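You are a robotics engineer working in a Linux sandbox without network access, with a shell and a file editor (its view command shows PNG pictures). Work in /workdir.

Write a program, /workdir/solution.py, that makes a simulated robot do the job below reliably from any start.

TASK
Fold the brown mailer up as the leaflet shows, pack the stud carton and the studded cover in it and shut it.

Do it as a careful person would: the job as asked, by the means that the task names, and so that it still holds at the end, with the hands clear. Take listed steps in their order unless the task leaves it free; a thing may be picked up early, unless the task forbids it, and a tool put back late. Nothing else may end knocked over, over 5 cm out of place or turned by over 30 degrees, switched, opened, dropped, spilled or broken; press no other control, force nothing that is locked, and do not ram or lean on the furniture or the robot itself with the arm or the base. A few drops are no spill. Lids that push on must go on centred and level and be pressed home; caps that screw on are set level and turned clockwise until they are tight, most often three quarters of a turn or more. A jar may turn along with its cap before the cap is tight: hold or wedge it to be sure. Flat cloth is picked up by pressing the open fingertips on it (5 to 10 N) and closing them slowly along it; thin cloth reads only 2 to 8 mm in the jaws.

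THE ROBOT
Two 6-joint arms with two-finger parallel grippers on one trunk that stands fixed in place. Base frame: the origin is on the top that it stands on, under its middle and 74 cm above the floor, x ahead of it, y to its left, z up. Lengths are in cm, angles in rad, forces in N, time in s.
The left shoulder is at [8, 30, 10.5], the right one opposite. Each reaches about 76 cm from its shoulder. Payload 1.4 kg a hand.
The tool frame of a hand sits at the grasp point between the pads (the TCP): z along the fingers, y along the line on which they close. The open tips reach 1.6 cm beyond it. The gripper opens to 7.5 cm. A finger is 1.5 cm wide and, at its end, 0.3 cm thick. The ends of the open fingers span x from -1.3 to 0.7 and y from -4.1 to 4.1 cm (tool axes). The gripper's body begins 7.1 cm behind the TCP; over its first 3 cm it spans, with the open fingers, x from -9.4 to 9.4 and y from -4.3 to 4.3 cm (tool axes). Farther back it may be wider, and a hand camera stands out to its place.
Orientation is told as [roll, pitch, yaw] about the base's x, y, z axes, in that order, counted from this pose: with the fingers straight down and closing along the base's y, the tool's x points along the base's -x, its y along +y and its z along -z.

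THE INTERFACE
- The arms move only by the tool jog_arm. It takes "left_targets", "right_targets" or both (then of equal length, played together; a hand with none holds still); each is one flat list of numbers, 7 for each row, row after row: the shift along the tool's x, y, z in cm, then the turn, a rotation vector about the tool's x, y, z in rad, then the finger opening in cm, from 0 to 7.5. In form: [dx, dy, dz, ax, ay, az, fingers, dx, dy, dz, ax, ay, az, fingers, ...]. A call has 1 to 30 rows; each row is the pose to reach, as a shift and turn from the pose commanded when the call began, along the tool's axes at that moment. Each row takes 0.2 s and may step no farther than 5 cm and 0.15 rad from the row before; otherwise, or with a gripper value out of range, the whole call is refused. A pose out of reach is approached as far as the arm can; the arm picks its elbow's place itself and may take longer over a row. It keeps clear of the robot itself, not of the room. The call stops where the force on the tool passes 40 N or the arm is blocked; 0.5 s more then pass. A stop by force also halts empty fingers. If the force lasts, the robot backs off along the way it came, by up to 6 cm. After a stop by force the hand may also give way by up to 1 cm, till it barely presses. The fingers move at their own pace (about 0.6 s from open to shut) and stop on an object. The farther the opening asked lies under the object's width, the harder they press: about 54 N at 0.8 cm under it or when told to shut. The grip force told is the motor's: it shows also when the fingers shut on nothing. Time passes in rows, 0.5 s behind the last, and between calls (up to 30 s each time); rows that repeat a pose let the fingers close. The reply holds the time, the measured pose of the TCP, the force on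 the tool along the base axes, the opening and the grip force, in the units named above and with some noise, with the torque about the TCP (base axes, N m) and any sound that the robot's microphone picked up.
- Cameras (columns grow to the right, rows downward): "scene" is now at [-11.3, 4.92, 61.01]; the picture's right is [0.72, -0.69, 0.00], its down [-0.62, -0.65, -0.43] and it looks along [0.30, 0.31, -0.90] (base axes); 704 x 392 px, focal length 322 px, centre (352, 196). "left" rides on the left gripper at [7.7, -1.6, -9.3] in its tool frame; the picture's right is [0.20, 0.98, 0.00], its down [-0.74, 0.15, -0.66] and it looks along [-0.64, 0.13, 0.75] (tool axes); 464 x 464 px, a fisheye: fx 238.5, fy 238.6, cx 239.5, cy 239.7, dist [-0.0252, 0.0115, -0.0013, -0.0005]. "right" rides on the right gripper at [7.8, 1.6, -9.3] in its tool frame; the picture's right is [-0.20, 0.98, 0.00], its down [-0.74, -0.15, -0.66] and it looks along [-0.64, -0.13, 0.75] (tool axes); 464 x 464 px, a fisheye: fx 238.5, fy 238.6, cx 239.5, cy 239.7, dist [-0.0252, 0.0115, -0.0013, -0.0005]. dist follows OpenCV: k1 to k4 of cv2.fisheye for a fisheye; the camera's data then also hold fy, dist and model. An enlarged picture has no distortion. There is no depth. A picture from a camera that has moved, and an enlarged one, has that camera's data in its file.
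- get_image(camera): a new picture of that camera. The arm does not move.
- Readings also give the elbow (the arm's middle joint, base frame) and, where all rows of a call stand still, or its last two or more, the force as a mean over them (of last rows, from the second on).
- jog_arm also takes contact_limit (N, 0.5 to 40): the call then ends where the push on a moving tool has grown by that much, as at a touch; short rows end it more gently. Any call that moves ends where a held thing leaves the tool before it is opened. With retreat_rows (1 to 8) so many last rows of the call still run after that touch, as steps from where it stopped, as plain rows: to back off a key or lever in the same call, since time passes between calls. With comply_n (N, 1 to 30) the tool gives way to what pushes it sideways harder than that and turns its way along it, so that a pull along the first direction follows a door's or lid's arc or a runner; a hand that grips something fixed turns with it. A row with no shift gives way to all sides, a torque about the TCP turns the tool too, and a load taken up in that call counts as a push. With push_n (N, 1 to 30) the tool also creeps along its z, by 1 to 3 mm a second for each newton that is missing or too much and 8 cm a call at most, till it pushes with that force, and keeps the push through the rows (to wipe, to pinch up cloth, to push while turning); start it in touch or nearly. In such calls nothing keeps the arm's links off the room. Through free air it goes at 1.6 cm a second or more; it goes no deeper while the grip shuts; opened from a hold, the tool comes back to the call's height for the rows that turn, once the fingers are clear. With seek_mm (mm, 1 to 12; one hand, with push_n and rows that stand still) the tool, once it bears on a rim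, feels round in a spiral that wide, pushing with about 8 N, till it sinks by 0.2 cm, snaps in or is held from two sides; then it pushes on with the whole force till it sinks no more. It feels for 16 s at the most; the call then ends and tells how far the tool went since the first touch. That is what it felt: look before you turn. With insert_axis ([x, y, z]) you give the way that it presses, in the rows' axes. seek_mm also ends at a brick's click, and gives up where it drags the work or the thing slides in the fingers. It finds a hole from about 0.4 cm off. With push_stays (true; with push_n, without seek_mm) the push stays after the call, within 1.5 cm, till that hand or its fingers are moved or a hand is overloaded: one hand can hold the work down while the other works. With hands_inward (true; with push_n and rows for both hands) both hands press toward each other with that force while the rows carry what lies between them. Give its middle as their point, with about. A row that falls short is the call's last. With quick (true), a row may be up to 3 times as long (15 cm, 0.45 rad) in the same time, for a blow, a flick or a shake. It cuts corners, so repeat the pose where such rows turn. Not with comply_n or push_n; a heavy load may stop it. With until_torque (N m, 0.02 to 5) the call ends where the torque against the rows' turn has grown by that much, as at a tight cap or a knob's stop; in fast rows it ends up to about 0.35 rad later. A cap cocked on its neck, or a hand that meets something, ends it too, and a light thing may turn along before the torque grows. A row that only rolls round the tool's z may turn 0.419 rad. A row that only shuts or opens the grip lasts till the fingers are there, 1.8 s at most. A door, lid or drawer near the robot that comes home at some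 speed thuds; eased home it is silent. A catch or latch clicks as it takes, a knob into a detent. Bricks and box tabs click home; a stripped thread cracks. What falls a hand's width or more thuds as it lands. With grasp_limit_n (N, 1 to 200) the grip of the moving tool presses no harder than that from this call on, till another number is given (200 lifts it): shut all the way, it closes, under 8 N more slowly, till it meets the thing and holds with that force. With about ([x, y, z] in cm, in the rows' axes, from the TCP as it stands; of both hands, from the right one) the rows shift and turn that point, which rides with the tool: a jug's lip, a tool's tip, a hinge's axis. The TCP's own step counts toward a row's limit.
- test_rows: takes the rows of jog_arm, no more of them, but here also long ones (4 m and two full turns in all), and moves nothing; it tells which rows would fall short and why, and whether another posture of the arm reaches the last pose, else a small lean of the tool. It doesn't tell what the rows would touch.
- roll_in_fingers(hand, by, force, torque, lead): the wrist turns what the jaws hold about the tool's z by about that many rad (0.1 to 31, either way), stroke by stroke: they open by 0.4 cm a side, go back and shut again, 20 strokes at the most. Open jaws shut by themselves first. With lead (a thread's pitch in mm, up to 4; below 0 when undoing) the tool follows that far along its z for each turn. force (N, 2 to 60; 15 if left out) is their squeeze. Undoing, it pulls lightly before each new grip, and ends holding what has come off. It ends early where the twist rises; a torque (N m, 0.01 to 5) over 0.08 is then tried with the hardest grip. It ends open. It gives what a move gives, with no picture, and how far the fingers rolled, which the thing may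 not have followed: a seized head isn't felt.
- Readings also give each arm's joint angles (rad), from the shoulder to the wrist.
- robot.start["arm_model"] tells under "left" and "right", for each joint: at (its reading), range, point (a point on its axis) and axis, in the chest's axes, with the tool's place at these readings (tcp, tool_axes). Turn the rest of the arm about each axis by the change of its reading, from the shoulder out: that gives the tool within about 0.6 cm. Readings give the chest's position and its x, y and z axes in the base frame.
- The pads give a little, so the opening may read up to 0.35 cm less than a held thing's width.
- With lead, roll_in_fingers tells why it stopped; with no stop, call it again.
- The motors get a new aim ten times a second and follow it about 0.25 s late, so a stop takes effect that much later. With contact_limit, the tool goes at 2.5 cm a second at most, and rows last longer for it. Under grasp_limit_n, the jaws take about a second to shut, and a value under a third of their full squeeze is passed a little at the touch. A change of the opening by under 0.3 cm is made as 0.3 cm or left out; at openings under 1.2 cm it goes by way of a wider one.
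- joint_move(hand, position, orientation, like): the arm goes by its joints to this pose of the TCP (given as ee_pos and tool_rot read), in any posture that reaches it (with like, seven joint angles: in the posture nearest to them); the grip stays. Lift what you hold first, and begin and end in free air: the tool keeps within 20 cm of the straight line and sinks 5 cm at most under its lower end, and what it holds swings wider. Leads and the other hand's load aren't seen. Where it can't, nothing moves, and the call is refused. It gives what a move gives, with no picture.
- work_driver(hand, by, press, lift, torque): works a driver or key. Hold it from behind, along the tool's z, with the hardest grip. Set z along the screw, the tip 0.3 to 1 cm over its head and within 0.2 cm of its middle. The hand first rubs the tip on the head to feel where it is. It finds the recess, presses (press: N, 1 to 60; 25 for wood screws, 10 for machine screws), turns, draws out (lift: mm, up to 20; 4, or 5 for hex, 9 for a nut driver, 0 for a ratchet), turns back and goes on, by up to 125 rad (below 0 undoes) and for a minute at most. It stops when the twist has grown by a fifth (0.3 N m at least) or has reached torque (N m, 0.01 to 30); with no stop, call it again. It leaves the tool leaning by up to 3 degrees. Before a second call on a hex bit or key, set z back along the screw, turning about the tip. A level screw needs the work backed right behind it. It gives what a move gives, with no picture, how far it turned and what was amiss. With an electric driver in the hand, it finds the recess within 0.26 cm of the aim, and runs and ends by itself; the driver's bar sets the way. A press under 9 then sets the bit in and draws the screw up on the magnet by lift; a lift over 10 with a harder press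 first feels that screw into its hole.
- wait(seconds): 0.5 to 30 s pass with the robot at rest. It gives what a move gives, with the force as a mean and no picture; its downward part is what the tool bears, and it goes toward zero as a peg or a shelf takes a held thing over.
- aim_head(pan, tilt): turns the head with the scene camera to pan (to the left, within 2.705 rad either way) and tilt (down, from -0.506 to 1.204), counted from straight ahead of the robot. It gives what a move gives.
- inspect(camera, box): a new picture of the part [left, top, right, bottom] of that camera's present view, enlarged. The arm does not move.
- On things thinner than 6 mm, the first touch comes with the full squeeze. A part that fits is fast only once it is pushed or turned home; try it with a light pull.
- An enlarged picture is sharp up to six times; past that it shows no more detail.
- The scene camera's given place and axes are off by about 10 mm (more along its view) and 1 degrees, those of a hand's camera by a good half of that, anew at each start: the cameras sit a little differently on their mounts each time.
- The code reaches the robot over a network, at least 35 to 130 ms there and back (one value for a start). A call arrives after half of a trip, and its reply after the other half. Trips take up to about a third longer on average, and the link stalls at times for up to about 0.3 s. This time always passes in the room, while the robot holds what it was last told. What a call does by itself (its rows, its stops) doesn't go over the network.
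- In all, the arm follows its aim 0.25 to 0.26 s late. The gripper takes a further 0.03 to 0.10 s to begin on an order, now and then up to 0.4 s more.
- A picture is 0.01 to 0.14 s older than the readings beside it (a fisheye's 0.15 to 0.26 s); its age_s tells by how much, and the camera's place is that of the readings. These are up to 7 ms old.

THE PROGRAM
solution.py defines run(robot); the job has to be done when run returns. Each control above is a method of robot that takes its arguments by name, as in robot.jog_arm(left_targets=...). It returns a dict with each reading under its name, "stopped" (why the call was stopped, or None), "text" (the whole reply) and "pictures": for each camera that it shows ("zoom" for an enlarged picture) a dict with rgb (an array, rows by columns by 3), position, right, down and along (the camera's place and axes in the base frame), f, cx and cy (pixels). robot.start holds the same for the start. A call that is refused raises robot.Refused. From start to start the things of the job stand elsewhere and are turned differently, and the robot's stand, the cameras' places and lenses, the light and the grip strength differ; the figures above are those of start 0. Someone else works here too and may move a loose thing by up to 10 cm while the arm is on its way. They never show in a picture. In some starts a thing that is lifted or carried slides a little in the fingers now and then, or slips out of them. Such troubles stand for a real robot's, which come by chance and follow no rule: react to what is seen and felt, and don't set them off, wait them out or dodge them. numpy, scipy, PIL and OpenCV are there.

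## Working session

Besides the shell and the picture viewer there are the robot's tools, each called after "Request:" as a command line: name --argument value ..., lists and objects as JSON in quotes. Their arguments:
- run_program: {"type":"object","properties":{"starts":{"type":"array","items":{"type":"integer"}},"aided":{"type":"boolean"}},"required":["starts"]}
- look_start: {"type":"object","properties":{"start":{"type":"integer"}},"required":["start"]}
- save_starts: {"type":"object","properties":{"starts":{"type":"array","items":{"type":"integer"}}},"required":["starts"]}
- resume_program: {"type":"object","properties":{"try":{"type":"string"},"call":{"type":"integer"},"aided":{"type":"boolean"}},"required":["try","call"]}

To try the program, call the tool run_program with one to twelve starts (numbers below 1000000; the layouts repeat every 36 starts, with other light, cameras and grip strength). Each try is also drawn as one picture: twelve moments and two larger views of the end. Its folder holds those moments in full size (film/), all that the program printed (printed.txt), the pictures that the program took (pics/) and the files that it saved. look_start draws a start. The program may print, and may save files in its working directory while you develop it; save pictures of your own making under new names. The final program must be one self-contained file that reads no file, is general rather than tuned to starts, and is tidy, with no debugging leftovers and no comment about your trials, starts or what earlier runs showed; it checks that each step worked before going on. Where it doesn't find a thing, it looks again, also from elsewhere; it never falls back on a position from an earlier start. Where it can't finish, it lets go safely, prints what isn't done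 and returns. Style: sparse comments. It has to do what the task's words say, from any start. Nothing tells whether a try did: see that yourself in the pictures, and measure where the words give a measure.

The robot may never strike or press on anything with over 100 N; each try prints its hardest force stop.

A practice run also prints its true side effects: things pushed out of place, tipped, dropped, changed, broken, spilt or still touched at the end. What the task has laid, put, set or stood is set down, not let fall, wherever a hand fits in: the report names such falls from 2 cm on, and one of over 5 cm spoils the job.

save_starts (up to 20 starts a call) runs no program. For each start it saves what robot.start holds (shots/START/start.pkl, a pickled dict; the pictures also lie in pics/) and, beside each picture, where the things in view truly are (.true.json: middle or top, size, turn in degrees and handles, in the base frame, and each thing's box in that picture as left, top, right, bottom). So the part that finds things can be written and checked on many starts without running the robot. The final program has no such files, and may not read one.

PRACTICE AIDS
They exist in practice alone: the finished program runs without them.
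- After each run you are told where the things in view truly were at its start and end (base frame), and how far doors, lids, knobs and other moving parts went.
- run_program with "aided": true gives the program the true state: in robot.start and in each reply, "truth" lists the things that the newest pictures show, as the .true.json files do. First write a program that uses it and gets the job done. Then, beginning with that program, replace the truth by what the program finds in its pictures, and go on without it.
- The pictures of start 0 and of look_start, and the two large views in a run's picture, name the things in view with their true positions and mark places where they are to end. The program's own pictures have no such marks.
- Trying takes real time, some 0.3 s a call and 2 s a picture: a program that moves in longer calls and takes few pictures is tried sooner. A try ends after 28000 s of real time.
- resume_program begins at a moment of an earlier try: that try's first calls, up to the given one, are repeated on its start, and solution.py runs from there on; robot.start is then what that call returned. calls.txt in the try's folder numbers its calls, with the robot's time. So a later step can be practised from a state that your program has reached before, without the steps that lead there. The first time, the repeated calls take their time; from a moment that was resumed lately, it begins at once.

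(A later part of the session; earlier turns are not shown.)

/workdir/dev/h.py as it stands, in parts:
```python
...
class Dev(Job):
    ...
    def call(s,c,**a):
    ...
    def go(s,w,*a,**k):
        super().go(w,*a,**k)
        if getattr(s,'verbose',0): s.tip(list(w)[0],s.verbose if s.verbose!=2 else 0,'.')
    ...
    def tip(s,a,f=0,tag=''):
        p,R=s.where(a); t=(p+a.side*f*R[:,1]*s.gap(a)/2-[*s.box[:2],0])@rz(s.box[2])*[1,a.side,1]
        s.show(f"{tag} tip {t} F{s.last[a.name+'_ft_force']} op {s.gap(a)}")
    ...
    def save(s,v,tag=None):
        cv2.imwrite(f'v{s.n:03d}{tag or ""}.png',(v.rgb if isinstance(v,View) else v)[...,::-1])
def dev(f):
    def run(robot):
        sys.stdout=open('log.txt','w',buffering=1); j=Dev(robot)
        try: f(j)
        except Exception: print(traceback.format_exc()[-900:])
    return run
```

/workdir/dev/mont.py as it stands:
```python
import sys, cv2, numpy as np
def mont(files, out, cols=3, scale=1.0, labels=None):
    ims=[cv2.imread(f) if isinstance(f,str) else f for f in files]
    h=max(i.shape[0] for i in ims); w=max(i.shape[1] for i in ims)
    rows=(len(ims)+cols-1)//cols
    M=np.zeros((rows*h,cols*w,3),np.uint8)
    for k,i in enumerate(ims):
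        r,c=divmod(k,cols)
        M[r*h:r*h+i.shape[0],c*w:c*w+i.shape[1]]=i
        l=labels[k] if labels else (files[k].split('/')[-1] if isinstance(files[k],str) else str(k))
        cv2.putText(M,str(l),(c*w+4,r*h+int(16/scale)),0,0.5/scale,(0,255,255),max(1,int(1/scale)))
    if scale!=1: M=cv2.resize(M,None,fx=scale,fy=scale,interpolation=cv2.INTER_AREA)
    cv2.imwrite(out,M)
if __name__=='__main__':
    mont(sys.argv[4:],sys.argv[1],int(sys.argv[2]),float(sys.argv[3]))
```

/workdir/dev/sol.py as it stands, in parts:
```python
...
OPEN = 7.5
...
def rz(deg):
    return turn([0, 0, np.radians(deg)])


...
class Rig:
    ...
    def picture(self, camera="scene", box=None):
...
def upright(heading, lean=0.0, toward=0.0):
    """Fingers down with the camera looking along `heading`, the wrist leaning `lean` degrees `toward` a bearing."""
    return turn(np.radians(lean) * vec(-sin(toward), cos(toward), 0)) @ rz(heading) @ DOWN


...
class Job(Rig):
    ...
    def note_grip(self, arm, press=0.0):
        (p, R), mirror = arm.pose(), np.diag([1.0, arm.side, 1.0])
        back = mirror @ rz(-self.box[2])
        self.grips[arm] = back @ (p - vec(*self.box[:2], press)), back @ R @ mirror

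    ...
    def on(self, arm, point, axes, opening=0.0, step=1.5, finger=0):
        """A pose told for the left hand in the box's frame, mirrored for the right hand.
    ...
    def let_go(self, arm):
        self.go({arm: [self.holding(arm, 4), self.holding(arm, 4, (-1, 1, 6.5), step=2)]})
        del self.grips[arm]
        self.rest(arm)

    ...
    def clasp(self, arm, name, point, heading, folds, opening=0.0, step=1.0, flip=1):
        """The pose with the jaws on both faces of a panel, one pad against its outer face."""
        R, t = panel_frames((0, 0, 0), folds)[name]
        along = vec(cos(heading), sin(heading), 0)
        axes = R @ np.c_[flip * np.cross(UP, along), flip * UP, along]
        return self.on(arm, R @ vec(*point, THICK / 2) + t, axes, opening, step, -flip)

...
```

```bash
cd /workdir; cat src/60_lid.py src/70_run.py; cat dev/s_all.py; cat dev/h.py
```

```text
    def fold_flap(self, hand):
        """Takes the upright flap by its end and turns it forward."""
        def at(angle, opening=0.0, y=6.8, step=1.0):
            R, t = panel_frames((0, 0, 0), {"back": 90, "flap": angle})["flap"]
            return self.on(hand, R @ vec(27.3, y, THICK / 2) + t, ry(-angle) @ upright(-90, 90, 90), opening, step)

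        self.bring(self.other(hand), LID_PLACE * [1, hand.side, hand.side])
        begin = self.folds.get("flap", 0)
        self.approach({hand: at(begin, 6, 13)})
        self.go({hand: [at(begin, 6), at(begin, step=0.6)]}, hold=2)
        self.tip(hand, 0, "clasped")
        self.check_grip(hand)
        self.trace(hand, [at(angle) for angle in (25, 50, 75, 95, 112) if angle > begin], 1.5)
        self.call("wait", seconds=5)
        self.tip(hand, 0, "turned"); self.snap(half=18)
        self.go({hand: [at(95), at(75), at(70, 3.5), at(70, 3.5, 14, 2)]})
        self.folds["flap"] = 65
        self.rest(hand)

    def fold_wing(self, hand):
        """Sweeps a wing forward with one finger and pinches it against the lid, so that it springs back square."""
        def at(angle, opening, out=0.0, step=1.0):
            folds = {"back": 90, "lid": max(0, 10 * sin(1.7 * angle)), ("wing", 1): angle}
            R, t = panel_frames((0, 0, 0), folds)["wing", 1]
            return self.on(hand, R @ vec(17.8, 13.7 + out, -0.15) + t, upright(-90, 83, 90), opening, step, -1)

        self.bring(self.other(hand), LID_PLACE * [1, hand.side, hand.side])
        self.approach({hand: at(-28, 2, 4)})
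        self.go({hand: [at(angle, np.clip(2 + angle / 20, 2, 6)) for angle in np.linspace(-28, 110, 8)]})
        self.tip(hand, -1, "poked")
        self.trace(hand, [at(110, 5), at(130, 3.7, step=0.5), at(150, 2.4, step=0.3), at(150, 2.3)], 1.5)
        self.call("wait", seconds=6)
        self.tip(hand, -1, "pinched")
        self.go({hand: [self.on(hand, (3.2, y, 11.8), upright(-90, 83, 90), OPEN) for y in (7, 13)]})
        self.folds["wing", hand.side] = 90
        self.rest(hand)

    def shut_lid(self, hand):
        """Lowers the lid with one finger while the other keeps the flap bent in, and presses it home."""
        def at(lid, flap, on_lid, on_flap, up=0.0, step=0.7):
            frames = panel_frames((0, 0, 0), {"back": 90, "lid": lid, "flap": flap})
            a, b = (frames[name][0] @ vec(24.26 + x, 1, -0.1) + frames[name][1]
                    for name, x in (("lid", -on_lid), ("flap", on_flap)))
            axes = ry(-bearing((a - b)[::2])) @ upright(-90, 35, 90)
            return self.on(hand, (a + b) / 2 + up * UP, axes, norm(a - b), step)

        def astride(x, z, opening, step=1.0):
            return self.on(hand, (x, 1, z), upright(-90, 35, 90), opening, step, 1)

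        self.lay(self.other(hand), LID_PLACE, 3)
        self.approach({hand: astride(7.4, 23, 4.5)})
        self.go({hand: [astride(7.4, 17.3, 4.7)]})
        self.tip(hand, 1, "poke")
        self.trace(hand, [at(12, 118, 3, 4.3), at(28, 125, 4.8, 4.6), at(42, 130, 5.6, 4.7), at(53, 130, 5.6, 4.7),
                          at(62, 130, 5.6, 4.5), at(69, 123, 5.5, 3.8), at(76, 106, 5, 2.2)], 1.5)
        self.snap(half=16)
        self.go({hand: [astride(-0.5, 8, 7), astride(-1, 6.3, 7, TOUCH)]})
        self.call("wait", seconds=4)
        self.tip(hand, 1, "pressed")
        self.go({hand: [astride(-1, 15, 7, 2)]})
        self.folds.update(lid=60, flap=65)
        self.rest(hand)

    def press_lid(self, hand):
        def at(z, step=1.5):
            return self.on(hand, (-3.8, 0, z), upright(-40, 15, 140), 0, step)

        self.approach({hand: at(11.5)})
        self.go({hand: [at(8), at(4.9, TOUCH)]})
        self.call("wait", seconds=5)
        self.tip(hand, 0, "home")
        self.go({hand: [at(11.5)]})
        self.rest(hand)

    def stand_back(self):
        """Opens the jaws and backs both hands away, one that holds the box last."""
        for arm in sorted(self.arms, key=lambda arm: arm in self.grips):
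            if arm in self.grips:
                with suppress(Failed):
                    self.go({arm: [self.holding(arm, step=0.3)]})
                    self.let_go(arm)
            self.grips.pop(arm, None)
            p, R = self.where(arm)
            if norm(p - self.rest_pose(arm)[0]) > 3:
                opening = max(self.gap(arm) + 1, 3)
                with suppress(Failed):
                    self.go({arm: [(p, R, opening), (p - 6 * R[:, 2] + UP, R, opening)]}, grasp_limit_n=200)
                self.rest(arm)

    def fold(self, what, step, hand, creases, slack):
        """Repeats a step until the head camera sees its creases within `slack` degrees of these angles."""
        self.unfinished = what
        for _ in range(4):
            self.mark("begin " + what)
            guesses = [{name: angle + share * (self.folds.get(name, 0) - angle) for name, angle in creases.items()}
                       for share in (0, 0.5, 1)]
            try:
                step(hand)
            except Failed:
                self.log("FAILED", traceback.format_exc()[-400:])
                self.stand_back()
                guesses.reverse()
            self.look(*guesses)
            if all(self.folds[name] > angle - slack for name, angle in creases.items()):
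                return
        raise Failed("it did not stay folded")

    def prepare(self):
        """Measures the robot and the table, clears the work area and lays the blank square in it."""
        self.rest()
        self.measure(5)
        for name in THINGS:
            self.locate_thing(name)
        reach = max(30, *(place[1] + 2.5 for place in self.things.values()))
        self.table = vec(self.feel_edge(0, 32, 54, range(-32, 33, 4)),
                         reach if reach > 42 else self.feel_edge(1, reach, 44, range(22, 31, 2)))
        self.mark(f"table {self.table}")
        for name in sorted(THINGS, key=lambda name: -self.things[name][1]):
            self.park(name)
        self.look()
        self.mark("parked")
        self.square_blank(WORK_PLACE)
        self.measure(7)

    def fold_tray(self):
        self.fold("raising the front wall", self.raise_front, self.right, {"front": 85}, 17)
        self.fold("raising the back wall", self.raise_back, self.left, {"back": 80}, 14)
        for hand in (self.right, self.left):
            ears = {(kind, hand.side): 76 for kind in ("front ear", "back ear")}
            self.fold(f"folding the {hand.name} ears", self.fold_ears, hand, ears, 30)
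        for hand in self.arms:
            walls = {(kind, hand.side): 90 for kind in ("outer", "top", "inner")}
            self.fold(f"rolling the {hand.name} side wall", self.roll_side, hand, walls, 14)

    def fill(self):
        for name, y in (("carton", -3.9), ("cover", 3.9)):
            self.unfinished = f"packing the {name}"
            self.mark("begin " + self.unfinished)
            self.pack(name, y)

    def shut(self):
        self.fold("folding the right wing", self.fold_wing, self.right, {("wing", -1): 90}, 20)
        self.fold("folding the tuck flap", self.fold_flap, self.left, {"flap": 63}, 18)
        self.fold("folding the left wing", self.fold_wing, self.left, {("wing", 1): 90}, 20)
        self.fold("tucking the lid in", self.shut_lid, self.left, {"lid": 84, "flap": 95}, 12)
        self.fold("pressing the lid home", self.press_lid, self.left, {"lid": 91}, 6)


def run(robot):
    job = Job(robot)
    try:
        job.prepare()
        job.fold_tray()
        job.fill()
        job.shut()
        print("The mailer is folded, packed and shut.")
    except (Failed, robot.Refused) as failure:
        print(f"Not done: {job.unfinished} and all that follows ({failure}).")
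        with suppress(Failed, robot.Refused):
            job.stand_back()
import sys; sys.path.insert(0,'/workdir/dev')
from h import *
def main(j):
    j.snap=lambda *a,**k:None
    j.prepare(); j.mark(f'{len(j.sightings)} {j.res[42:].std():.2f}')
    j.fold_tray(); j.fill(); j.shut(); j.mark('done')
run=dev(main)
import sys,glob,pickle,hashlib,os,time,traceback,importlib
sys.path.insert(0,'/workdir/dev')
_src=''.join(open(f).read() for f in sorted(glob.glob('/workdir/src/*.py')))
if not os.path.exists('/workdir/dev/sol.py') or open('/workdir/dev/sol.py').read()!=_src:
    open(f'/workdir/dev/sol.{os.getpid()}','w').write(_src); os.replace(f'/workdir/dev/sol.{os.getpid()}','/workdir/dev/sol.py')
sys.dont_write_bytecode=True; importlib.invalidate_caches()
import sol
from sol import *
np.set_printoptions(precision=2,suppress=True,linewidth=200)
SH={'front wall':'FW','back wall':'BW','left front ear':'lFE','right front ear':'rFE','left back ear':'lBE','right back ear':'rBE','left outer wall':'lOW','right outer wall':'rOW','left wall top':'lWT','right wall top':'rWT','left inner wall':'lIW','right inner wall':'rIW','lid':'LID','left lid wing':'lWG','right lid wing':'rWG','tuck flap':'FLAP','brown mailer':'box'}
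PN={'FW':'front','BW':'back','LID':'lid','FLAP':'flap',**{c+a:(b,g) for c,g in(('l',1),('r',-1)) for a,b in dict(FE='front ear',BE='back ear',OW='outer',WT='top',IW='inner',WG='wing').items()}}
def key(r): return hashlib.md5(repr([r['time'],list(r['left_joint angles']),list(r['right_joint angles'])]).encode()).hexdigest()[:12]
def _gs(s):
    return {k:v for k,v in s.__dict__.items() if not (isinstance(v,np.ndarray) and v.size>5000)}
View.__getstate__=_gs
class Dev(Job):
    def __init__(s,robot,state=None):
        if 'arm_model' in robot.start and robot.start['time']<0.5:
            super().__init__(robot); s.n=0; s.T={}; s.truth(robot.start)
        else:
            f=f'/workdir/states/{key(robot.start)}.pkl'
            if state or not os.path.exists(f):
                st=os.getcwd().split('start')[-1]
                c=[(abs(float(g.split('_')[-1][:-4])-robot.start['time']),-os.path.getmtime(g),g) for g in glob.glob(f'/workdir/states/s{st}_*.pkl')]
                f=min(c)[2]; print('nearest state',f,robot.start['time'])
            s.__dict__.update(pickle.load(open(f,'rb'))); s.robot=robot; s.last=robot.start
            for k in ('folds','things','grips'): s.__dict__.setdefault(k,{})
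            s.__dict__.setdefault('clicks',0)
            for a in s.arms: a.easy=np.clip(a.limits, [-1.3, -0.6, 0.8, -1.3, 0.5, -2], [1.3, 1.3, 2.8, 1.5, 2.6, 2])
    def truth(s,r):
        for t in r.get('truth') or []:
            n=t['name'].replace('brown mailer ',''); s.T[SH.get(n,n)]=t
    def call(s,c,**a):
        s.n+=1; r=super().call(c,**a); s.truth(r)
        s.watch(c)
        if r['stopped']: print(f'   [{s.n}] STOP',r['stopped'])
        elif c=='jog_arm':
            x=[l for l in r['text'].split('\n') if l and not l.startswith(('left_','right_','time','chest','head','left joint','right joint','stops so','hardest'))]
            if x and x!=getattr(s,'_x',None): print(f'   [{s.n}] TXT',str(x)[:400])
            s._x=x
        return r
    def watch(s,c):
        now={n:s.titem(n) for n in THINGS}; now['box']=s.tbox() if 'box' in s.T else None; was=s.__dict__.get('was',{})
        for n,p in now.items():
            if p is not None and was.get(n) is not None and norm((p-was[n])[:2])>1.5 and min(s.where(a)[0][2] for a in s.arms)>4.5 and s.__dict__.get('wasz',0)>4.5: print(f'   [{s.n}] MOVED',n,was[n],p)
        s.was=now; s.wasz=min(s.where(a)[0][2] for a in s.arms)
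    def cheat(s):
        s.box=s.tbox(); s.folds={v:s.T[k]['now'] for k,v in PN.items() if k in s.T}
    def look(s,*g):
        b0,f0=s.box.copy(),dict(s.folds); t=time.process_time(); m=super().look(*g); v,c=s.__dict__.pop('seen')
        tf={n:s.T[k]['now'] for k,n in PN.items() if k in s.T}; e=s.box-s.tbox(); e[2]=wrap(e[2])
        im=v.rgb.copy(); cv2.drawContours(im,cv2.findContours(np.uint8(silhouette(v,s.box,s.folds)),1,1)[0],-1,(0,255,0)); s.save(im,'L')
        pickle.dump(dict(data=dict(rgb=v.rgb,position=v.p,right=v.R[:,0],down=v.R[:,1],along=v.R[:,2],f=v.f[0],cx=v.centre[0],cy=v.centre[1]),clear=c>0,b0=b0,f0=f0,g=g,tb=s.tbox(),tf=tf),open(f'look{s.n:03d}.pkl','wb'))
        NP={n:k for k,n in PN.items()}
        s.log('LOOK %.3f'%m,'err',e,'moved',s.box-b0,' '.join(f'{NP[n]}={a:.0f}/{tf.get(n,0):.0f}' for n,a in s.folds.items() if a!=f0.get(n)),'%.1fs'%(time.process_time()-t)); s.keep()
        if getattr(s,'help',0) and (norm(e[:2])>1.2 or abs(e[2])>4): s.cheat(); print('   CHEAT')
        return m
    def play(s,rows,*a,**k):
        n=max(map(len,rows.values())); c=t=99
        for i in range(n):
            L,R=[x.balls(*rows[x][min(i,len(rows[x])-1)]) if x in rows else x.balls() for x in s.arms]
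            c=min(c,(cdist(L[:,:3],R[:,:3])-L[:,3:]-R[:,3]).min()); B=np.vstack([L,R]); t=min(t,(norm(B[:,:2])-B[:,3]).min()-TRUNK_RADIUS)
        if c<2 or t<0: print(f'   [{s.n+1}] TIGHT arms {c:.1f} trunk {t:.1f}')
        return super().play(rows,*a,**k)
    def go(s,w,*a,**k):
        super().go(w,*a,**k)
        if getattr(s,'verbose',0): s.tip(list(w)[0],s.verbose if s.verbose!=2 else 0,'.')
    def swing(s,g):
        super().swing(g)
        for a in g:
            d=s.where(a)[0]-a.pose()[0]
            if norm(d)>.6: print(f'   [{s.n}] SAG {a.name[0]}',d,np.degrees(a.angles(s.last)-a.q))
    def log(s,*a): print(f'[{s.n}]',*a)
    def keep(s):
        if 'start' not in os.getcwd(): return
        d={k:v for k,v in s.__dict__.items() if k not in('robot','last','snap','verbose')}
        f=f'/workdir/states/{key(s.last)}.pkl'; pickle.dump(d,open(f,'wb'))
        g=f"/workdir/states/s{os.getcwd().split('start')[-1]}_{s.last['time']}.pkl"
        if os.path.lexists(g): os.remove(g)
        os.symlink(f,g)
    def mark(s,tag): s.show('MARK '+tag+' t=%.0f'%s.last['time'])
    def titem(s,n):
        t=s.T.get({'carton':'stud carton','cover':'studded cover'}[n]); return t and vec(*t['centre'][:2],t['yaw'])
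    def miss(s,n,p):
        t=s.titem(n); return '' if t is None else 'err %.1f %.1f %.0f'%(*(p-t)[:2],wrap(p[2]-t[2],180))
    def tbox(s):
        m=s.T['box']; return vec(*m['centre'][:2],wrap(m['yaw']+90))
    def show(s,tag=''):
        s.keep()
        if 'box' not in s.T: return s.log(tag)
        m=s.T['box']
        s.log(tag,'box',s.tbox(),f"tilt {m['tilt']}" if m.get('tilt') else '',' '.join(f"{k}={s.T[k]['now']:.0f}" for k in SH.values() if k in s.T and abs(s.T[k].get('now',0))>=1.5))
    def rep(s,a):
        p,R=s.where(a); c,C=a.pose()
        print(f'     {a.name[0]} p',p,'dp',p-c,'dR',np.degrees(turn_of(R@C.T)).round(1),'F',s.last[a.name+'_ft_force'],'op',s.gap(a))
    def tip(s,a,f=0,tag=''):
        p,R=s.where(a); t=(p+a.side*f*R[:,1]*s.gap(a)/2-[*s.box[:2],0])@rz(s.box[2])*[1,a.side,1]
        s.show(f"{tag} tip {t} F{s.last[a.name+'_ft_force']} op {s.gap(a)}")
    def snap(s,P=None,half=14,tag=None):
        if not hasattr(s,'cam') or s.cam[0]!=list(s.last['head pan, tilt']): s.cam=list(s.last['head pan, tilt']),s.picture()
        v=s.cam[1]; P=placed((0,0,3),s.box) if P is None else np.array(P,float)
        q=v.project(P); k=v.f[0]/((P-v.p)@v.R[:,2])*half
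        z=s.picture(box=[max(0,q[0]-k*1.5),max(0,q[1]-k),min(704,q[0]+k*1.5),min(392,q[1]+k)]); s.save(z,tag); return z
    def save(s,v,tag=None):
        cv2.imwrite(f'v{s.n:03d}{tag or ""}.png',(v.rgb if isinstance(v,View) else v)[...,::-1])
def dev(f):
    def run(robot):
        sys.stdout=open('log.txt','w',buffering=1); j=Dev(robot)
        try: f(j)
        except Exception: print(traceback.format_exc()[-900:])
    return run
```

```bash
cd /workdir; cat src/20_vision.py src/25_fit.py src/30_things.py
```

```text
class View:
    """A picture with its camera; the columns of R are right, down and along."""

    def __init__(self, data, camera, reply):
        self.camera, self.reply = camera, reply
        self.rgb = np.asarray(data["rgb"])
        self.told = np.array(data["position"]), turn(turn_of(np.c_[data["right"], data["down"], data["along"]]))
        self.p, self.R = self.told
        self.f = vec(data["f"], data.get("fy", data["f"]))
        self.centre = vec(data["cx"], data["cy"])
        self.dist = np.array(data["dist"]) if data.get("model") == "fisheye" else None
        colour = self.rgb.astype(np.float32) + 4
        self.light = colour.mean(2)
        warmth = np.log(colour[..., 0] / colour[..., 2])
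        grey = (self.light > 70) & (self.light < 245) & (np.abs(warmth) < 0.25)
        self.warmth = warmth - (np.median(warmth[grey]) if grey.sum() > 500 else 0)
        self.card = np.clip(self.warmth / 0.4, 0, 1) * np.clip((self.light - 40) / 60, 0, 1)

    def project(self, points, nudge=np.zeros(6)):
        local = (points - self.p - nudge[:3]) @ turn(nudge[3:]) @ self.R
        if self.dist is None:
            scale = 1 / np.maximum(local[..., 2], 1e-3)
        else:
            radius = norm(local[..., :2])
            angle = np.arctan2(radius, local[..., 2])
            scale = angle * np.polyval(np.r_[self.dist[::-1], 1], angle ** 2) / np.maximum(radius, 1e-9)
        return self.centre + self.f * local[..., :2] * scale[..., None]

    def sees(self, pixels, margin=1):
        return np.all((pixels > margin) & (pixels < np.array(self.rgb.shape[1::-1]) - margin), -1)

    def clear_of(self, balls):
        """The pixels that show neither these spheres nor what stands behind the robot."""
        columns, rows = np.meshgrid(*map(np.arange, self.rgb.shape[1::-1]))
        rays = np.dstack([(np.dstack([columns, rows]) - self.centre) / self.f, np.ones(rows.shape)]) @ self.R.T
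        clear = np.float32(self.p[0] - rays[..., 0] * self.p[2] / rays[..., 2] > -6)
        for ball, pixel in zip(balls, self.project(balls[:, :3])):
            offset = ball[:3] - self.p
            size = self.f[0] * (ball[3] + 0.7) * norm(offset) / max(offset @ self.R[:, 2], 10) ** 2
            cv2.circle(clear, np.int32(np.clip(pixel, -9999, 9999)), int(size), 0, -1)
        return clear


def sample(image, pixels):
    grid = np.clip(pixels - 0.5, -9, 9999).astype(np.float32)
    return cv2.remap(image, grid[..., 0], grid[..., 1], cv2.INTER_LINEAR)


# Half of the blank's outline: X from the floor's middle toward the lid, Y sideways.
OUTLINE = np.array([
    (-12.28, 1.05), (-12.28, 10.52), (-12.05, 10.52), (-11.8, 13.74), (-10.46, 16.24), (-6.88, 16.24),
    (-6.48, 15.85), (-6.24, 16.0), (-6.24, 16.94), (-5.9, 16.94), (-5.67, 23.5), (-4.5, 23.5), (-4.3, 23.8),
    (-2.3, 23.8), (-2.1, 23.5), (2.1, 23.5), (2.3, 23.8), (4.3, 23.8), (4.5, 23.5), (5.67, 23.5), (5.9, 16.94),
    (6.24, 16.94), (6.24, 16.0), (6.48, 15.85), (6.88, 16.24), (10.46, 16.24), (11.8, 13.74), (12.0, 10.7),
    (12.4, 10.6), (12.75, 10.67), (13.35, 11.8), (14.25, 12.7), (15.9, 13.85), (17.65, 14.85), (21.8, 14.85),
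    (23.62, 9.7), (24.26, 9.7), (24.4, 9.22), (27.5, 9.22), (28.6, 8.93), (29.4, 8.12), (29.7, 7.0), (29.7, 0)])
BLANK = np.vstack([OUTLINE, OUTLINE[::-1] * [1, -1]])


def rim_points(polygon, spacing=0.6):
    """Points along the longer sides of a clockwise polygon, with their outward normals."""
    points, normals = [], []
    for a, b in zip(polygon, polygon[1:]):
        count, along = int(norm(b - a) / spacing), unit(b - a)
        points += [a + (b - a) * (i + 0.5) / count for i in range(count)]
        normals += [(-along[1], along[0])] * count
    return np.array(points), np.array(normals)


def find_blank(views):
    """Rough place of the flat blank by matching its shape in a plan view, and the match's quality."""
    xs, ys = np.arange(-40, 90.0), np.arange(-95, 95.0)
    ground = np.dstack([*np.meshgrid(xs, ys), np.full((len(ys), len(xs)), THICK)])
    votes = np.zeros(ground.shape[:2], np.float32)
    for view in views:
        pixels = view.project(ground)
        votes += (sample(view.light, pixels) > 70) * np.sign(sample(view.card, pixels) - 0.5)
    votes = np.clip(votes, -0.5, 1)
    best = 0, 0, None
    for yaw in range(0, 360, 3):
        shape = np.zeros((71, 71), np.uint8)
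        corners = placed(lifted(BLANK), (35, 35, yaw))[:, :2]
        cv2.fillPoly(shape, [np.int32(corners * 16)], 1, shift=4)
        pattern = 2 * np.float32(shape) - cv2.dilate(shape, np.ones((7, 7), np.uint8))
        _, score, _, (i, j) = cv2.minMaxLoc(cv2.matchTemplate(votes, pattern / int(shape.sum()), cv2.TM_CCORR))
        if score > best[0]:
            visible = (votes[j:j + 71, i:i + 71][shape > 0] != 0).mean()
            best = score, score / max(visible, 0.6), vec(xs[i + 35], ys[j + 35], yaw)
    return best[1:]


def card_edges(view, points, normals, nudge, reach):
    """Where the card ends in the picture, searched across each given piece of its edge."""
    pixels = view.project(points, nudge)
    along = unit(view.project(points + 0.05 * np.cross(normals, UP), nudge) - pixels)
    across = along[:, ::-1] * [1, -1]
    across *= np.sign(((view.project(points + 0.05 * normals, nudge) - pixels) * across).sum(1))[:, None]
    steps = np.arange(-reach - 3, reach + 3.01, 0.5)
    lines = pixels[:, None] + steps[:, None] * across[:, None]
    drop = cv2.filter2D(sample(view.card, lines), -1, np.float32([[1, 1, 1, 1, 0, -1, -1, -1, -1]]) / 4)[:, 6:-6]
    steps = steps[6:-6]
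    score = drop * (sample(view.light, lines)[:, 12:] > 65) * (1 - 0.3 * np.abs(steps) / reach)
    rows, i = np.arange(len(points)), score.argmax(1)
    good = (score[rows, i] > 0.45) & (i > 0) & (i < len(steps) - 1)
    i = np.clip(i, 1, len(steps) - 2)
    a, b, c = drop[rows, i - 1], drop[rows, i], drop[rows, i + 1]
    offset = steps[i] + 0.5 * np.clip(0.5 * (a - c) / np.minimum(a - 2 * b + c, -1e-6), -1, 1)
    return pixels + offset[:, None] * across, across, good


def sight_blank(view, place, reaches=(30, 20, 10, 5, 3, 3)):
    """The camera's pose in the flat blank's frame, with a weight matrix; None if it shows too little."""
    points, normals = rim_points(BLANK)
    points, normals = placed(lifted(points, THICK), place), lifted(normals) @ rz(place[2]).T
    points[:, 2] -= 0.6 * THICK * (((view.p - points) * normals).sum(1) > 0)
    nudge = np.zeros(6)
    for reach in reaches:
        found, across, good = card_edges(view, points, normals, nudge, reach)
        if good.sum() < 60:
            return None

        def misses(x):
            return np.r_[((view.project(points[good], x) - found[good]) * across[good]).sum(1),
                         x * np.repeat([0.1, 1], 3) * reach]

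        fit = least_squares(misses, nudge, loss="cauchy", f_scale=max(0.5, reach / 6))
        nudge = fit.x
    if np.median(np.abs(fit.fun)) > 0.5:
        return None
    back = rz(-place[2])
    spread = np.linalg.inv(fit.jac.T @ fit.jac) + np.diag(np.repeat([0.04, 0.0015], 3) ** 2)
    weight = np.linalg.inv(np.linalg.cholesky(spread)) @ np.kron(np.eye(2), back.T)
    return back @ (view.p + nudge[:3] - vec(*place[:2], 0)), back @ turn(nudge[3:]) @ view.R, weight




def silhouette(view, place, folds):
    """The pixels that the box covers in a view."""
    image, frames = np.zeros(view.light.shape, np.uint8), panel_frames(place, folds)
    for name, (*_, outline) in PANELS.items():
        R, t = frames[name]
        pixels = view.project(np.vstack([lifted(outline), lifted(outline, THICK)]) @ R.T + t) - 0.5
        cv2.fillConvexPoly(image, cv2.convexHull(np.int32(16 * pixels)), 1, shift=4)
    return np.float32(image)


def card_area(view):
    seen = np.uint8(cv2.blur(view.warmth, (3, 3)) > 0.28)
    return cv2.drawContours(seen, cv2.findContours(seen, cv2.RETR_EXTERNAL, cv2.CHAIN_APPROX_SIMPLE)[0], -1, 1, -1)


def fit_box(view, clear, place, folds, loose):
    """Fits the box's place and its loose creases {name: spread in degrees} to the card in the clear pixels.

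    Returns the share of the box's area that stays unexplained, the place and the folds.
    """
    scale, firmness = np.r_[1, 1, 3, [4] * len(loose)], np.r_[0.02, 0.02, 0.02, 4 / vec(*loose.values())]

    def state(x):
        x = x * scale
        return place + x[:3], {**folds, **{name: folds.get(name, 0) + turned for name, turned in zip(loose, x[3:])}}

    def misses(x, blur):
        image = (silhouette(view, *state(x)) - seen) * clear
        return cv2.GaussianBlur(cv2.resize(image, None, fx=0.25, fy=0.25, interpolation=cv2.INTER_AREA), (0, 0), blur).ravel()

    seen, x = card_area(view), np.zeros(len(scale))
    for blur in np.repeat([8, 4, 2, 1], 4):
        miss = misses(x, blur)
        J = np.array([misses(x + step, blur) - misses(x - step, blur) for step in 0.1 * blur * np.eye(len(x))]) / (0.2 * blur)
        x -= np.clip(np.linalg.solve(J @ J.T + np.diag(firmness ** 2 + 0.5), J @ miss + firmness ** 2 * x), -3, 3)
    return np.abs(misses(x, 1)).mean() / silhouette(view, *state(x)).mean(), *state(x)


THINGS = {"carton": vec(8.5, 5.0, 2.0), "cover": vec(7.8, 5.4, 1.7)}


def footprint(name, place):
    """Points all over a thing's top."""
    return placed(THINGS[name] * [(x, y, 1) for x in np.linspace(-0.5, 0.5, 5) for y in (-0.5, 0, 0.5)], place)


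def thing_pattern(name, yaw, cell):
    """Plan of a thing's marks (the carton's blue rim, the cover's dark studs) and of the area that counts."""
    ticks = cell * np.arange(-int(5.2 / cell), int(5.2 / cell) + 1)
    spots = np.dstack(np.meshgrid(ticks, ticks)) @ rz(yaw)[:2, :2]

    def depth(middle, half):
        return (half - np.abs(spots - middle)).min(2)

    if name == "carton":
        marks, area = -depth(0, (3.78, 2.05)), depth(0, (4.25, 2.5))
    else:
        marks = np.max([depth(stud, 0.92) for stud in [(0, 1.25), (2.5, -1.25), (-2.5, -1.25)]], 0)
        area = depth(0, (3.65, 2.45))
    return np.float32(np.clip(0.5 + marks / (cell + 0.15), 0, 1)), np.float32(area > 0)


def find_thing(view, name, middle, reach):
    """The best match for a thing within `reach` (x, y) of `middle`: its quality and place."""
    blue = np.clip(-view.warmth, 0, 0.8) * np.clip(view.rgb[..., 2] / np.float32(50), 0, 1)
    marks = blue if name == "carton" else -view.light / 90
    place, turns = vec(*middle[:2], 0), np.arange(0, 180 if name == "carton" else 360, 8)
    for cell in (0.3, 0.08):
        xs, ys = (np.arange(m - r - 5.2, m + r + 5.2, cell) for m, r in zip(place, reach))
        pixels = view.project(np.dstack([*np.meshgrid(xs, ys), np.full((len(ys), len(xs)), THINGS[name][2])]))
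        grain = np.random.default_rng(0).normal(0, 0.06, pixels.shape[:2])  # keeps faint texture from matching
        plan = np.float32(sample(marks, pixels) + grain * np.where(view.sees(pixels), 1, 10))
        score = 0
        for yaw in place[2] + turns:
            pattern, area = thing_pattern(name, yaw, cell)
            _, best, _, (i, j) = cv2.minMaxLoc(cv2.matchTemplate(plan, pattern, cv2.TM_CCOEFF_NORMED, mask=area))
            if best > score:
                score, place = best, vec(xs[i + len(area) // 2], ys[j + len(area) // 2], yaw)
        reach, turns = (0.6, 0.6), np.arange(-7, 8)
    return score, place
```

```bash
cd /workdir; cat src/45_pack.py; cat solution.py; cat dev/ed.py; cat dev/lg.sh dev/last.sh; ls dev runs | tail -120
```

```text
    def spot_thing(self, name):
        """Looks for a thing with the head camera, where it was last first."""
        spots = [vec(18, 35, 0), vec(20, -25, 0)]
        if name in self.things:
            spots.insert(0, self.things[name] * [1, 1, 0])
        for spot in spots:
            score, place = find_thing(self.aim(spot), name, (22, 0), (28, 82))
            if score > 0.5:
                score, place = find_thing(self.close_up(vec(*place[:2], 1), 11), name, place, (1, 1))
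            self.log(name, score, place, self.miss(name, place))
            expected = name in self.things and norm((place - self.things[name])[:2]) < 2.5
            if score > (0.58 if expected else 0.76):
                self.things[name] = place
                return True
        return False

    def locate_thing(self, name):
        """Finds a thing; the arms, which may hide it, take other postures between the looks."""
        if self.spot_thing(name):
            return
        for x, y, heading in [(26, 46, 20), (36, 22, -10), (14, 60, 60)]:
            self.swing({arm: (vec(x, y * arm.side, 13), upright(heading * arm.side), OPEN) for arm in self.arms})
            if self.spot_thing(name):
                return self.rest()
        raise Failed(f"the {name} was not found")

    def margin(self, arm, pose):
        """How well a pose keeps from the arm's limits, its own base, the trunk and the leaflet."""
        q, miss = arm.solve(*pose[:2])
        balls = arm.balls(q, OPEN)
        hand, own = balls[:36], np.vstack([balls[36:43], [[*arm.base[:2], 3, 4.5]]])
        return min(4 - 20 * miss, 1 + 10 * np.abs(q - arm.limits).min(),
                   (cdist(hand[:, :3], own[:, :3]) - own[:, 3] - hand[:, 3:]).min() - 1,
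                   (norm(balls[:, :2]) - balls[:, 3]).min() - TRUNK_RADIUS - 1,
                   (balls[:, 0] + 7 + 0.3 * balls[:, 2] - balls[:, 3]).min())

    def ease(self, arm, name, place, lean):
        """The least margin of a grip on a thing at this place, its yaw being the hand's heading."""
        hand = arm.balls(arm.solve(*over(place, lean, 0)[:2])[0], OPEN)[:36]
        gaps = [(cdist(hand[:, :3], footprint(other, at)) - hand[:, 3:]).min() + 1
                for other, at in self.things.items() if other != name]
        return min(gaps + [self.margin(arm, over(place, lean, z)) for z in (0, 6)])

    def grips_on(self, name, arms, leans):
        """The ways to grip a thing, the best first: margin, arm, turn against the thing's yaw, and lean."""
        ways = [(self.ease(arm, name, self.things[name] + flip * UP, lean), arm, flip, lean)
                for arm in arms for flip in (0, 180) for lean in leans]
        return sorted(ways, key=lambda way: 0.01 * abs(way[3]) - min(way[0], 3 if way[1] is self.left else 0.2))

    def pick(self, arm, name, flip, lean):
        """Takes a thing after a last look from the hand, and returns where; None if it is not there."""
        place = self.things[name] + [0, 0, flip]
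        self.swing({arm: over(place, lean, 6)})
        self.call("wait", seconds=0.5)
        view = self.picture(arm.name)
        score, seen = find_thing(view, name, place, (4, 4))
        self.log("hand", name, score, seen, self.miss(name, seen)); self.save(view)
        along, across, twist = (seen - place) @ rz(place[2])
        if score < 0.6 or abs(along) > 1.8 or abs(across) > 1.5 or abs(wrap(twist, 180)) > 10:
            return None
        place = place + rz(place[2]) @ vec(0.3 * along, 0.8 * across, 0.5 * wrap(twist, 180))
        self.trace(arm, [over(place, lean, 4), over(place, lean, 2.8), over(place, lean, 0.1, step=0.6)], 1)
        self.go({arm: [self.shifted(arm, 0, 0)]}, hold=3, grasp_limit_n=25)
        self.rep(arm)
        return place

    def holds(self, arm, name):
        return abs(self.gap(arm) - THINGS[name][1]) < 0.7

    def haul(self, arm, name, lean, begin, end):
        """Carries a thing low over the table, on an arc round the arm's base."""
        def polar(place):
            out = place[:2] - arm.base[:2]
            return norm(out), bearing(out), wrap(place[2] - bearing(out))

        def arc(bulge):
            stations = np.linspace(polar(begin), polar(end), 8) + np.outer(sin(np.linspace(0, 180, 8)), (bulge, 0, 0))
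            return [arm.base + [r * cos(angle), r * sin(angle), angle + roll] for r, angle, roll in stations]

        def safety(place):
            return min(2, self.margin(arm, over(place, lean, 2)), *(1 + 0.3 * (self.table - place[:2])))

        places = max(map(arc, (0, -3, 3, -6, 6, -9, 9)), key=lambda way: min(map(safety, way[1:-1])))
        others = [at[:2] for other, at in self.things.items() if other != name]
        z = 3.3 if cdist(np.array(places)[:, :2], others).min() < 10 else 1.7
        self.go({arm: [over(place, lean, z, 0, 2.5) for place in places]}, loaded=True)

    def set_down(self, arm, name, place, lean, floor=0.0):
        self.trace(arm, [over(place, lean, floor + 1.2, 0), over(place, lean, floor - 0.2, 0, TOUCH)], 1, loaded=True)
        self.rep(arm)
        opening = THINGS[name][1] + 1.2
        self.go({arm: [self.shifted(arm, 0, opening)]}, hold=2)
        self.go({arm: [over(place, lean, 3, opening), over(place, lean, 9, opening)]}, grasp_limit_n=200)

    def readiness(self, name, place, lean=PACKING_LEAN):
        """How well the left hand can take a thing from this place."""
        return max(self.ease(self.left, name, place + flip * UP, lean) for flip in (0, 180))

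    def free_place(self, arm, name, lean, least_y):
        """Where this grip can leave a thing for the left hand to take: beyond least_y, or between the arms."""
        handy, then = (vec(30, least_y + 12), PACKING_LEAN) if arm is self.left else (vec(22, 3), 0)
        spots = np.mgrid[9:min(33, self.table[0] - 3):1.5, handy[1] - 9:self.table[1] - 2:1.5].reshape(2, -1).T
        present = self.things.pop(name)
        best = 0, None
        for spot in sorted(spots, key=lambda spot: norm(spot - handy))[:200]:
            for place in (vec(*spot, yaw) for yaw in range(-180, 180, 15)):
                points = footprint(name, place)
                if points[:, 1].min() > handy[1] - 11.5 and self.clearance(points).min() > 2:
                    if (ease := self.ease(arm, name, place, lean)) > max(0.7, best[0]):
                        best = max(best, (min(ease, max(0.1, self.readiness(name, place, then))), place), key=lambda b: b[0])
            if best[0] > 1:
                break
        self.things[name] = present
        return best[1]

    def shift(self, name, least_y):
        """Moves a thing toward the left side, as far as one hand can."""
        for margin, arm, flip, lean in self.grips_on(name, self.arms, LEANS)[:8]:
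            goal = self.free_place(arm, name, lean, least_y) if margin > -1.5 else None
            if goal is not None:
                self.log("park", name, arm.name, margin, flip, lean, goal)
                return self.transfer(arm, name, flip, lean, goal)
        raise Failed(f"there is no way to move the {name}")

    def park(self, name):
        """Gets a thing out of the area where the box is folded."""
        for _ in range(8):
            if footprint(name, self.things[name])[:, 1].min() > WORK_WIDTH:
                return
            self.shift(name, WORK_WIDTH)
            self.locate_thing(name)
        raise Failed(f"the {name} could not be moved aside")

    def transfer(self, arm, name, flip, lean, goal, gate=None):
        """Moves a thing to the goal, from the gate on over the box's wall. Ends at rest, whatever came of it."""
        try:
            place = self.pick(arm, name, flip, lean)
            if place is None or not self.holds(arm, name):
                raise Lost
            self.haul(arm, name, lean, place, goal if gate is None else gate)
            if gate is not None:
                self.go({arm: [over(gate, lean, 8.3, 0, 2.5), over(goal, lean, 8.3, 0, 2.5)]}, loaded=True)
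            self.set_down(arm, name, goal, lean, 0 if gate is None else THICK)
            self.things[name] = goal
        except Lost:
            self.log("LOST")
            self.go({arm: [self.shifted(arm, 0, 6.6), self.shifted(arm, max(0, 9 - arm.pose()[0][2]) * UP, 6.6)]},
                    grasp_limit_n=200)
        if gate is not None and norm((arm.pose()[0] - self.box)[:2]) < 16:
            self.go({arm: [over(gate, lean, 9, arm.opening, 2.5)]})
        self.rest(arm)

    def packed(self, name):
        corners = (footprint(name, self.things[name]) - self.box) @ rz(self.box[2])
        return np.all(np.abs(corners[:, :2]) < (5.7, 9.2))

    def pack(self, name, y):
        for _ in range(8):
            self.lay(self.right, vec(28, -4, 0), 4)
            self.locate_thing(name)
            if self.packed(name):
                return
            margin, _, flip, _ = self.grips_on(name, [self.left], [PACKING_LEAN])[0]
            if margin < 0.2 and norm((self.things[name] - self.box)[:2]) > 12:
                self.shift(name, 14)
                continue
            goal, gate = (placed((0.3, side, 0), self.box) + self.box[2] * UP for side in (y, 18.5))
            self.transfer(self.left, name, flip, PACKING_LEAN, goal, gate)
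        raise Failed(f"the {name} could not be packed")
import sys; sys.path.insert(0,'/workdir/dev')
from h import *
def main(j):
    self=j; helper,hand=j.arms
    def wall(angle, opening=0.0, shift=(0, 0, 0.3), step=1.0):
        p, *rest = self.clasp(hand, "front", (-9.3, 6.5), -30, {"front": angle}, opening, step)
        return p + rz(self.box[2]) @ shift, *rest
    def flap(z, step=2.5): return self.on(helper, (27, 1, z), upright(50, 45, 145), 0, step)
    def floor(z, step=2.5,x=3): return self.on(helper, (x, 6, z), upright(-40, 20, 130), 0, step)
    def st(t):
        j.tip(helper,0,t); print('    ',{k:j.T[k]['centre'] for k in ('FW','lFE','rFE','lIW','rIW','BW') if k in j.T})
    j.go({helper:[flap(0,.3),flap(5)]}); st('off'); j.snap(half=16); j.save(j.picture('right'))
    j.go({helper:[floor(6),floor(3)]}); st('above'); j.save(j.picture('left'))
    for z in (-.7,-1.5,-2.3):
        j.go({helper:[floor(z,TOUCH)]}); st(z)
    j.snap(half=16); j.save(j.picture('right')); j.save(j.picture('left'))
run=dev(main)
import re,glob
def F(k): return glob.glob(f'/workdir/src/{k}*.py')[0] if k[0].isdigit() else '/workdir/'+k
def sub(k,a,b,n=1):
    f=F(k); s=open(f).read(); assert a in s,(f,a); open(f,'w').write(s.replace(a,b) if n==0 else s.replace(a,b,n))
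def put(text,after=None):
    """replaces (or adds after another) each def in text"""
    ind=re.match(r' *',text.lstrip('\n'))[0]
    for part in re.split(rf'\n+(?={ind}def )','\n'+text.strip('\n'))[1:]:
        name=re.search(r'def (\w+)',part)[1]
        for nm in (name,after):
            hit=[(f,m) for f in sorted(glob.glob('/workdir/src/*.py')) for m in [re.search(rf'^{ind}def {nm}\(.*\n(\n*{ind} +.*\n)*',open(f).read(),re.M)] if m]
            if hit:
                f,m=hit[0]; s=m.string
                open(f,'w').write(s[:m.start()]+part+'\n'+s[m.end():] if nm==name else s[:m.end()]+'\n'*(1 if ind else 2)+part+'\n'+s[m.end():]); break
        else: raise Exception(name)
        after=name
def drop(name,ind='    '):
    for f in glob.glob('/workdir/src/*.py'):
        s=open(f).read(); m=re.search(rf'\n+{ind}def {name}\(.*\n(\n*{ind} +.*\n)*',s)
        if m: open(f,'w').write(s[:m.start()]+'\n'+s[m.end():]); return
    raise Exception(name)
# lg.sh run from count
sed -n "/^\[$2\]/,\$p" /workdir/runs/$1/log.txt | grep -a '^ *\[\|^sol' | grep -av '^\[[0-9]*\]     \[\|MARK begin\|(65\|(90\|(115\|(132\|Traceback' | sed 's/  */ /g; s/moved \[[^]]*\]//; s/ r[FB]E=7.//g;s/\[ /[/g' | head -$3 | cut -c1-${4:-175}
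cd /workdir; n=$(ls runs | sort -V | tail -1 | cut -d_ -f1)
for d in runs/${n}_*; do echo "== $d"; tail -n ${T:-70} $d/log.txt | cut -c1-260; done
f=$(ls runs/${n}_*/v*.png 2>/dev/null); [ -n "$f" ] && python3 dev/mont.py viz/a.png ${1:-3} ${2:-0.6} $f; true
dev:
__pycache__
cal1.pkl
cal1.py
cal2.py
cal3.py
des.py
dry.py
ed.py
fake.py
h.py
kin.py
last.sh
lay.py
lg.sh
lib.py
lk.py
mont.py
ov.py
rect.py
s_all.py
s_lid.py
s_prep.py
short.py
sol.py
t_park.py
vis.py

runs:
002_start0
004_start1
005_start5
006_start5
007_start5
008_start5
009_start0
010_start0
011_start0
012_start0
013_start0
014_start0
015_start0
016_start0
016_start13
016_start25
016_start49
017_start0
018_start0
019_start0
019_start8
020_start0
021_start0
021_start13
022_start13
023_start13
024_start13
025_start13
026_start13
027_start13
028_start13
029_start13
030_start13
031_start13
032_start13
033_start13
034_start13
035_start13
036_start13
037_start13
038_start13
039_start13
040_start13
041_start13
042_start13
043_start13
044_start13
045_start13
046_start13
047_start13
048_start13
049_start13
050_start13
051_start13
052_start13
053_start13
054_start13
055_start13
056_start13
057_start13
058_start13
059_start13
060_start13
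061_start13
062_start13
062_start8
063_start13
063_start17
063_start2
063_start8
064_start1
064_start12
064_start14
064_start19
064_start24
064_start25
064_start33
064_start4
064_start6
064_start9
065_start4
```

```bash
cd /workdir; sh dev/lg.sh 064_start4 180 14 220; cat runs/065_start4/log.txt | cut -c1-330; sed -n 178,190p runs/064_start4/calls.txt | cut -c1-120; cat dev/dry.py; cat dev/mont.py
```

```text
[180] LOOK 0.033 err [0.2 0.08 0.16]  0.2s
[180] MARK square t=292 box [28.7 -1.2 0. ] 
[183] LOOK 0.019 err [0.2 -0.03 0.29]  0.2s
[185] tipped box [29. -1.2 0. ] tilt 12 
[186] in tip [-9.47 6.77 0.69] F[0.3, 0.7, 2.7] op 7.51 box [29. -1.2 0. ] tilt 12 
[188] on pad tip [-9.55 6.93 0.5 ] F[1.8, -0.3, 0.5] op 7.51 box [29.8 -1.8 4. ] tilt 5 FW=5 BW=5
[189] gripped tip [-8.22 6.69 2.69] F[1.3, -0.5, 1.2] op 0.0 box [31.6 -2.4 12. ] 
sol.Lost: the card is not in the jaws
 [191] TXT ['heard: thud, thud']
[194] LOOK 0.974 err [-34.13 8.44 69.57]  FW=60/1 2.9s
[194] FAILED 
sol.Failed: the right arm cannot reach [47.3 -4.4 5. ]
[197] LOOK 1.076 err [-8.5 5.48 66.93]  FW=61/1 2.7s
[197] FAILED 
[187] off tip [26.96  1.03  4.82] F[-1.0, 0.0, -3.2] op 0.0 box [28.9 -1.2  0. ] tilt 10 
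     {'FW': [19.9, -1.2, 3.4], 'lFE': [20.0, 12.1, 3.4], 'rFE': [20.0, -14.4, 3.4], 'lIW': [28.8, 19.4, 0.2], 'rIW': [28.9, -21.8, 1.8], 'BW': [38.0, -1.2, 0.2]}
[191] above tip [2.9  6.12 3.07] F[1.1, -0.2, 1.1] op 0.0 box [28.9 -1.2  0. ] tilt 10 
     {'FW': [19.9, -1.2, 3.4], 'lFE': [20.0, 12.1, 3.3], 'rFE': [20.0, -14.4, 3.4], 'lIW': [28.9, 19.4, 1.8], 'rIW': [28.9, -21.8, 1.8], 'BW': [38.0, -1.2, 0.2]}
[193] -0.7 tip [3.38 5.64 0.52] F[0.8, 1.1, 6.6] op 0.0 box [29.8 -1.8  4. ] tilt 5 FW=5 BW=4
     {'FW': [20.7, -2.3, 1.8], 'lFE': [20.0, 10.9, 1.8], 'rFE': [21.6, -15.5, 1.8], 'lIW': [28.5, 18.8, 0.8], 'rIW': [31.0, -22.3, 0.8], 'BW': [38.9, -1.2, 0.1]}
[194] -1.5 tip [3.33 5.62 0.35] F[-1.0, 1.7, 10.6] op 0.0 box [29.8 -1.8  4. ] tilt 4 FW=7 BW=4
     {'FW': [20.7, -2.3, 1.7], 'lFE': [20.0, 10.9, 1.7], 'rFE': [21.6, -15.6, 1.7], 'lIW': [28.5, 18.8, 0.7], 'rIW': [31.1, -22.4, 0.7], 'BW': [38.9, -1.2, 0.2]}
[195] -2.3 tip [3.69 5.37 0.09] F[-1.0, 2.4, 14.6] op 0.0 box [30.5 -2.2  7. ]  FW=7
     {'FW': [21.4, -3.3, 0.5], 'lFE': [19.9, 9.9, 0.5], 'rFE': [23.1, -16.4, 0.5], 'lIW': [28.0, 18.3, 0.3], 'rIW': [31.1, -22.4, 0.7], 'BW': [39.6, -1.0, 0.2]}
178 289.7 s jog_arm
179 292.5 s jog_arm
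180 292.6 s inspect
181 297.2 s jog_arm
182 301.8 s jog_arm
183 301.9 s inspect
184 303.5 s jog_arm
185 307.5 s jog_arm
186 309.2 s jog_arm
187 315.9 s jog_arm
188 319.3 s jog_arm
189 323.1 s jog_arm
190 324.9 s jog_arm
import sys; sys.path[:0]=['/workdir/dev','/workdir']
from fake import *
import solution
os.chdir('/tmp')
r,j=dry(**eval('dict(%s)'%(sys.argv[1] if len(sys.argv)>1 else '')))
try: solution.main(j)
finally: j.show('end')
import sys, cv2, numpy as np
def mont(files, out, cols=3, scale=1.0, labels=None):
    ims=[cv2.imread(f) if isinstance(f,str) else f for f in files]
    h=max(i.shape[0] for i in ims); w=max(i.shape[1] for i in ims)
    rows=(len(ims)+cols-1)//cols
    M=np.zeros((rows*h,cols*w,3),np.uint8)
    for k,i in enumerate(ims):
        r,c=divmod(k,cols)
        M[r*h:r*h+i.shape[0],c*w:c*w+i.shape[1]]=i
        l=labels[k] if labels else (files[k].split('/')[-1] if isinstance(files[k],str) else str(k))
        cv2.putText(M,str(l),(c*w+4,r*h+int(16/scale)),0,0.5/scale,(0,255,255),max(1,int(1/scale)))
    if scale!=1: M=cv2.resize(M,None,fx=scale,fy=scale,interpolation=cv2.INTER_AREA)
    cv2.imwrite(out,M)
if __name__=='__main__':
    mont(sys.argv[4:],sys.argv[1],int(sys.argv[2]),float(sys.argv[3]))
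```

```bash
cd /workdir; cat > solution.py <<'E'
import sys; sys.path.insert(0,'/workdir/dev')
from h import *
def main(j):
    self=j; helper,hand=j.arms
    def wall(angle, opening=0.0, shift=(0, 0, 0.3), step=1.0):
        p, *rest = self.clasp(hand, "front", (-9.3, 6.5), -30, {"front": angle}, opening, step)
        return p + rz(self.box[2]) @ shift, *rest
    def flap(z, step=2.5): return self.on(helper, (27, 1, z), upright(50, 45, 145), 0, step)
    def st(t):
        j.tip(hand,-1,t); print('    ',{k:j.T[k]['centre'] for k in ('FW','lFE','rFE','BW') if k in j.T})
    j.go({hand:[wall(45,OPEN,(0.3,0,-1.6),.5)]}); st('deeper')
    j.go({helper:[flap(0,.3),flap(5)]}); st('off'); j.save(j.picture('right'))
    for o,z in ((6,-1.6),(4.5,-1.6),(3.3,-1.6),(2.2,-1.3),(1.2,-.7),(0,0)):
        j.go({hand:[wall(45,o,(0.3,0,z),.3)]},hold=1); st(o)
        if o in(3.3,0): j.save(j.picture('right'))
    j.go({hand: [wall(angle) for angle in np.linspace(60, 146, 9)]}); st('over')
    j.call("wait", seconds=6)
    self.go({hand: [wall(125), wall(105), wall(90, shift=(0, 0, 0))]}); st('90')
    j.note_grip(hand); j.folds['front']=85; j.let_go(hand); st('free')
run=dev(main)
E
```

```text
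(no output)
```

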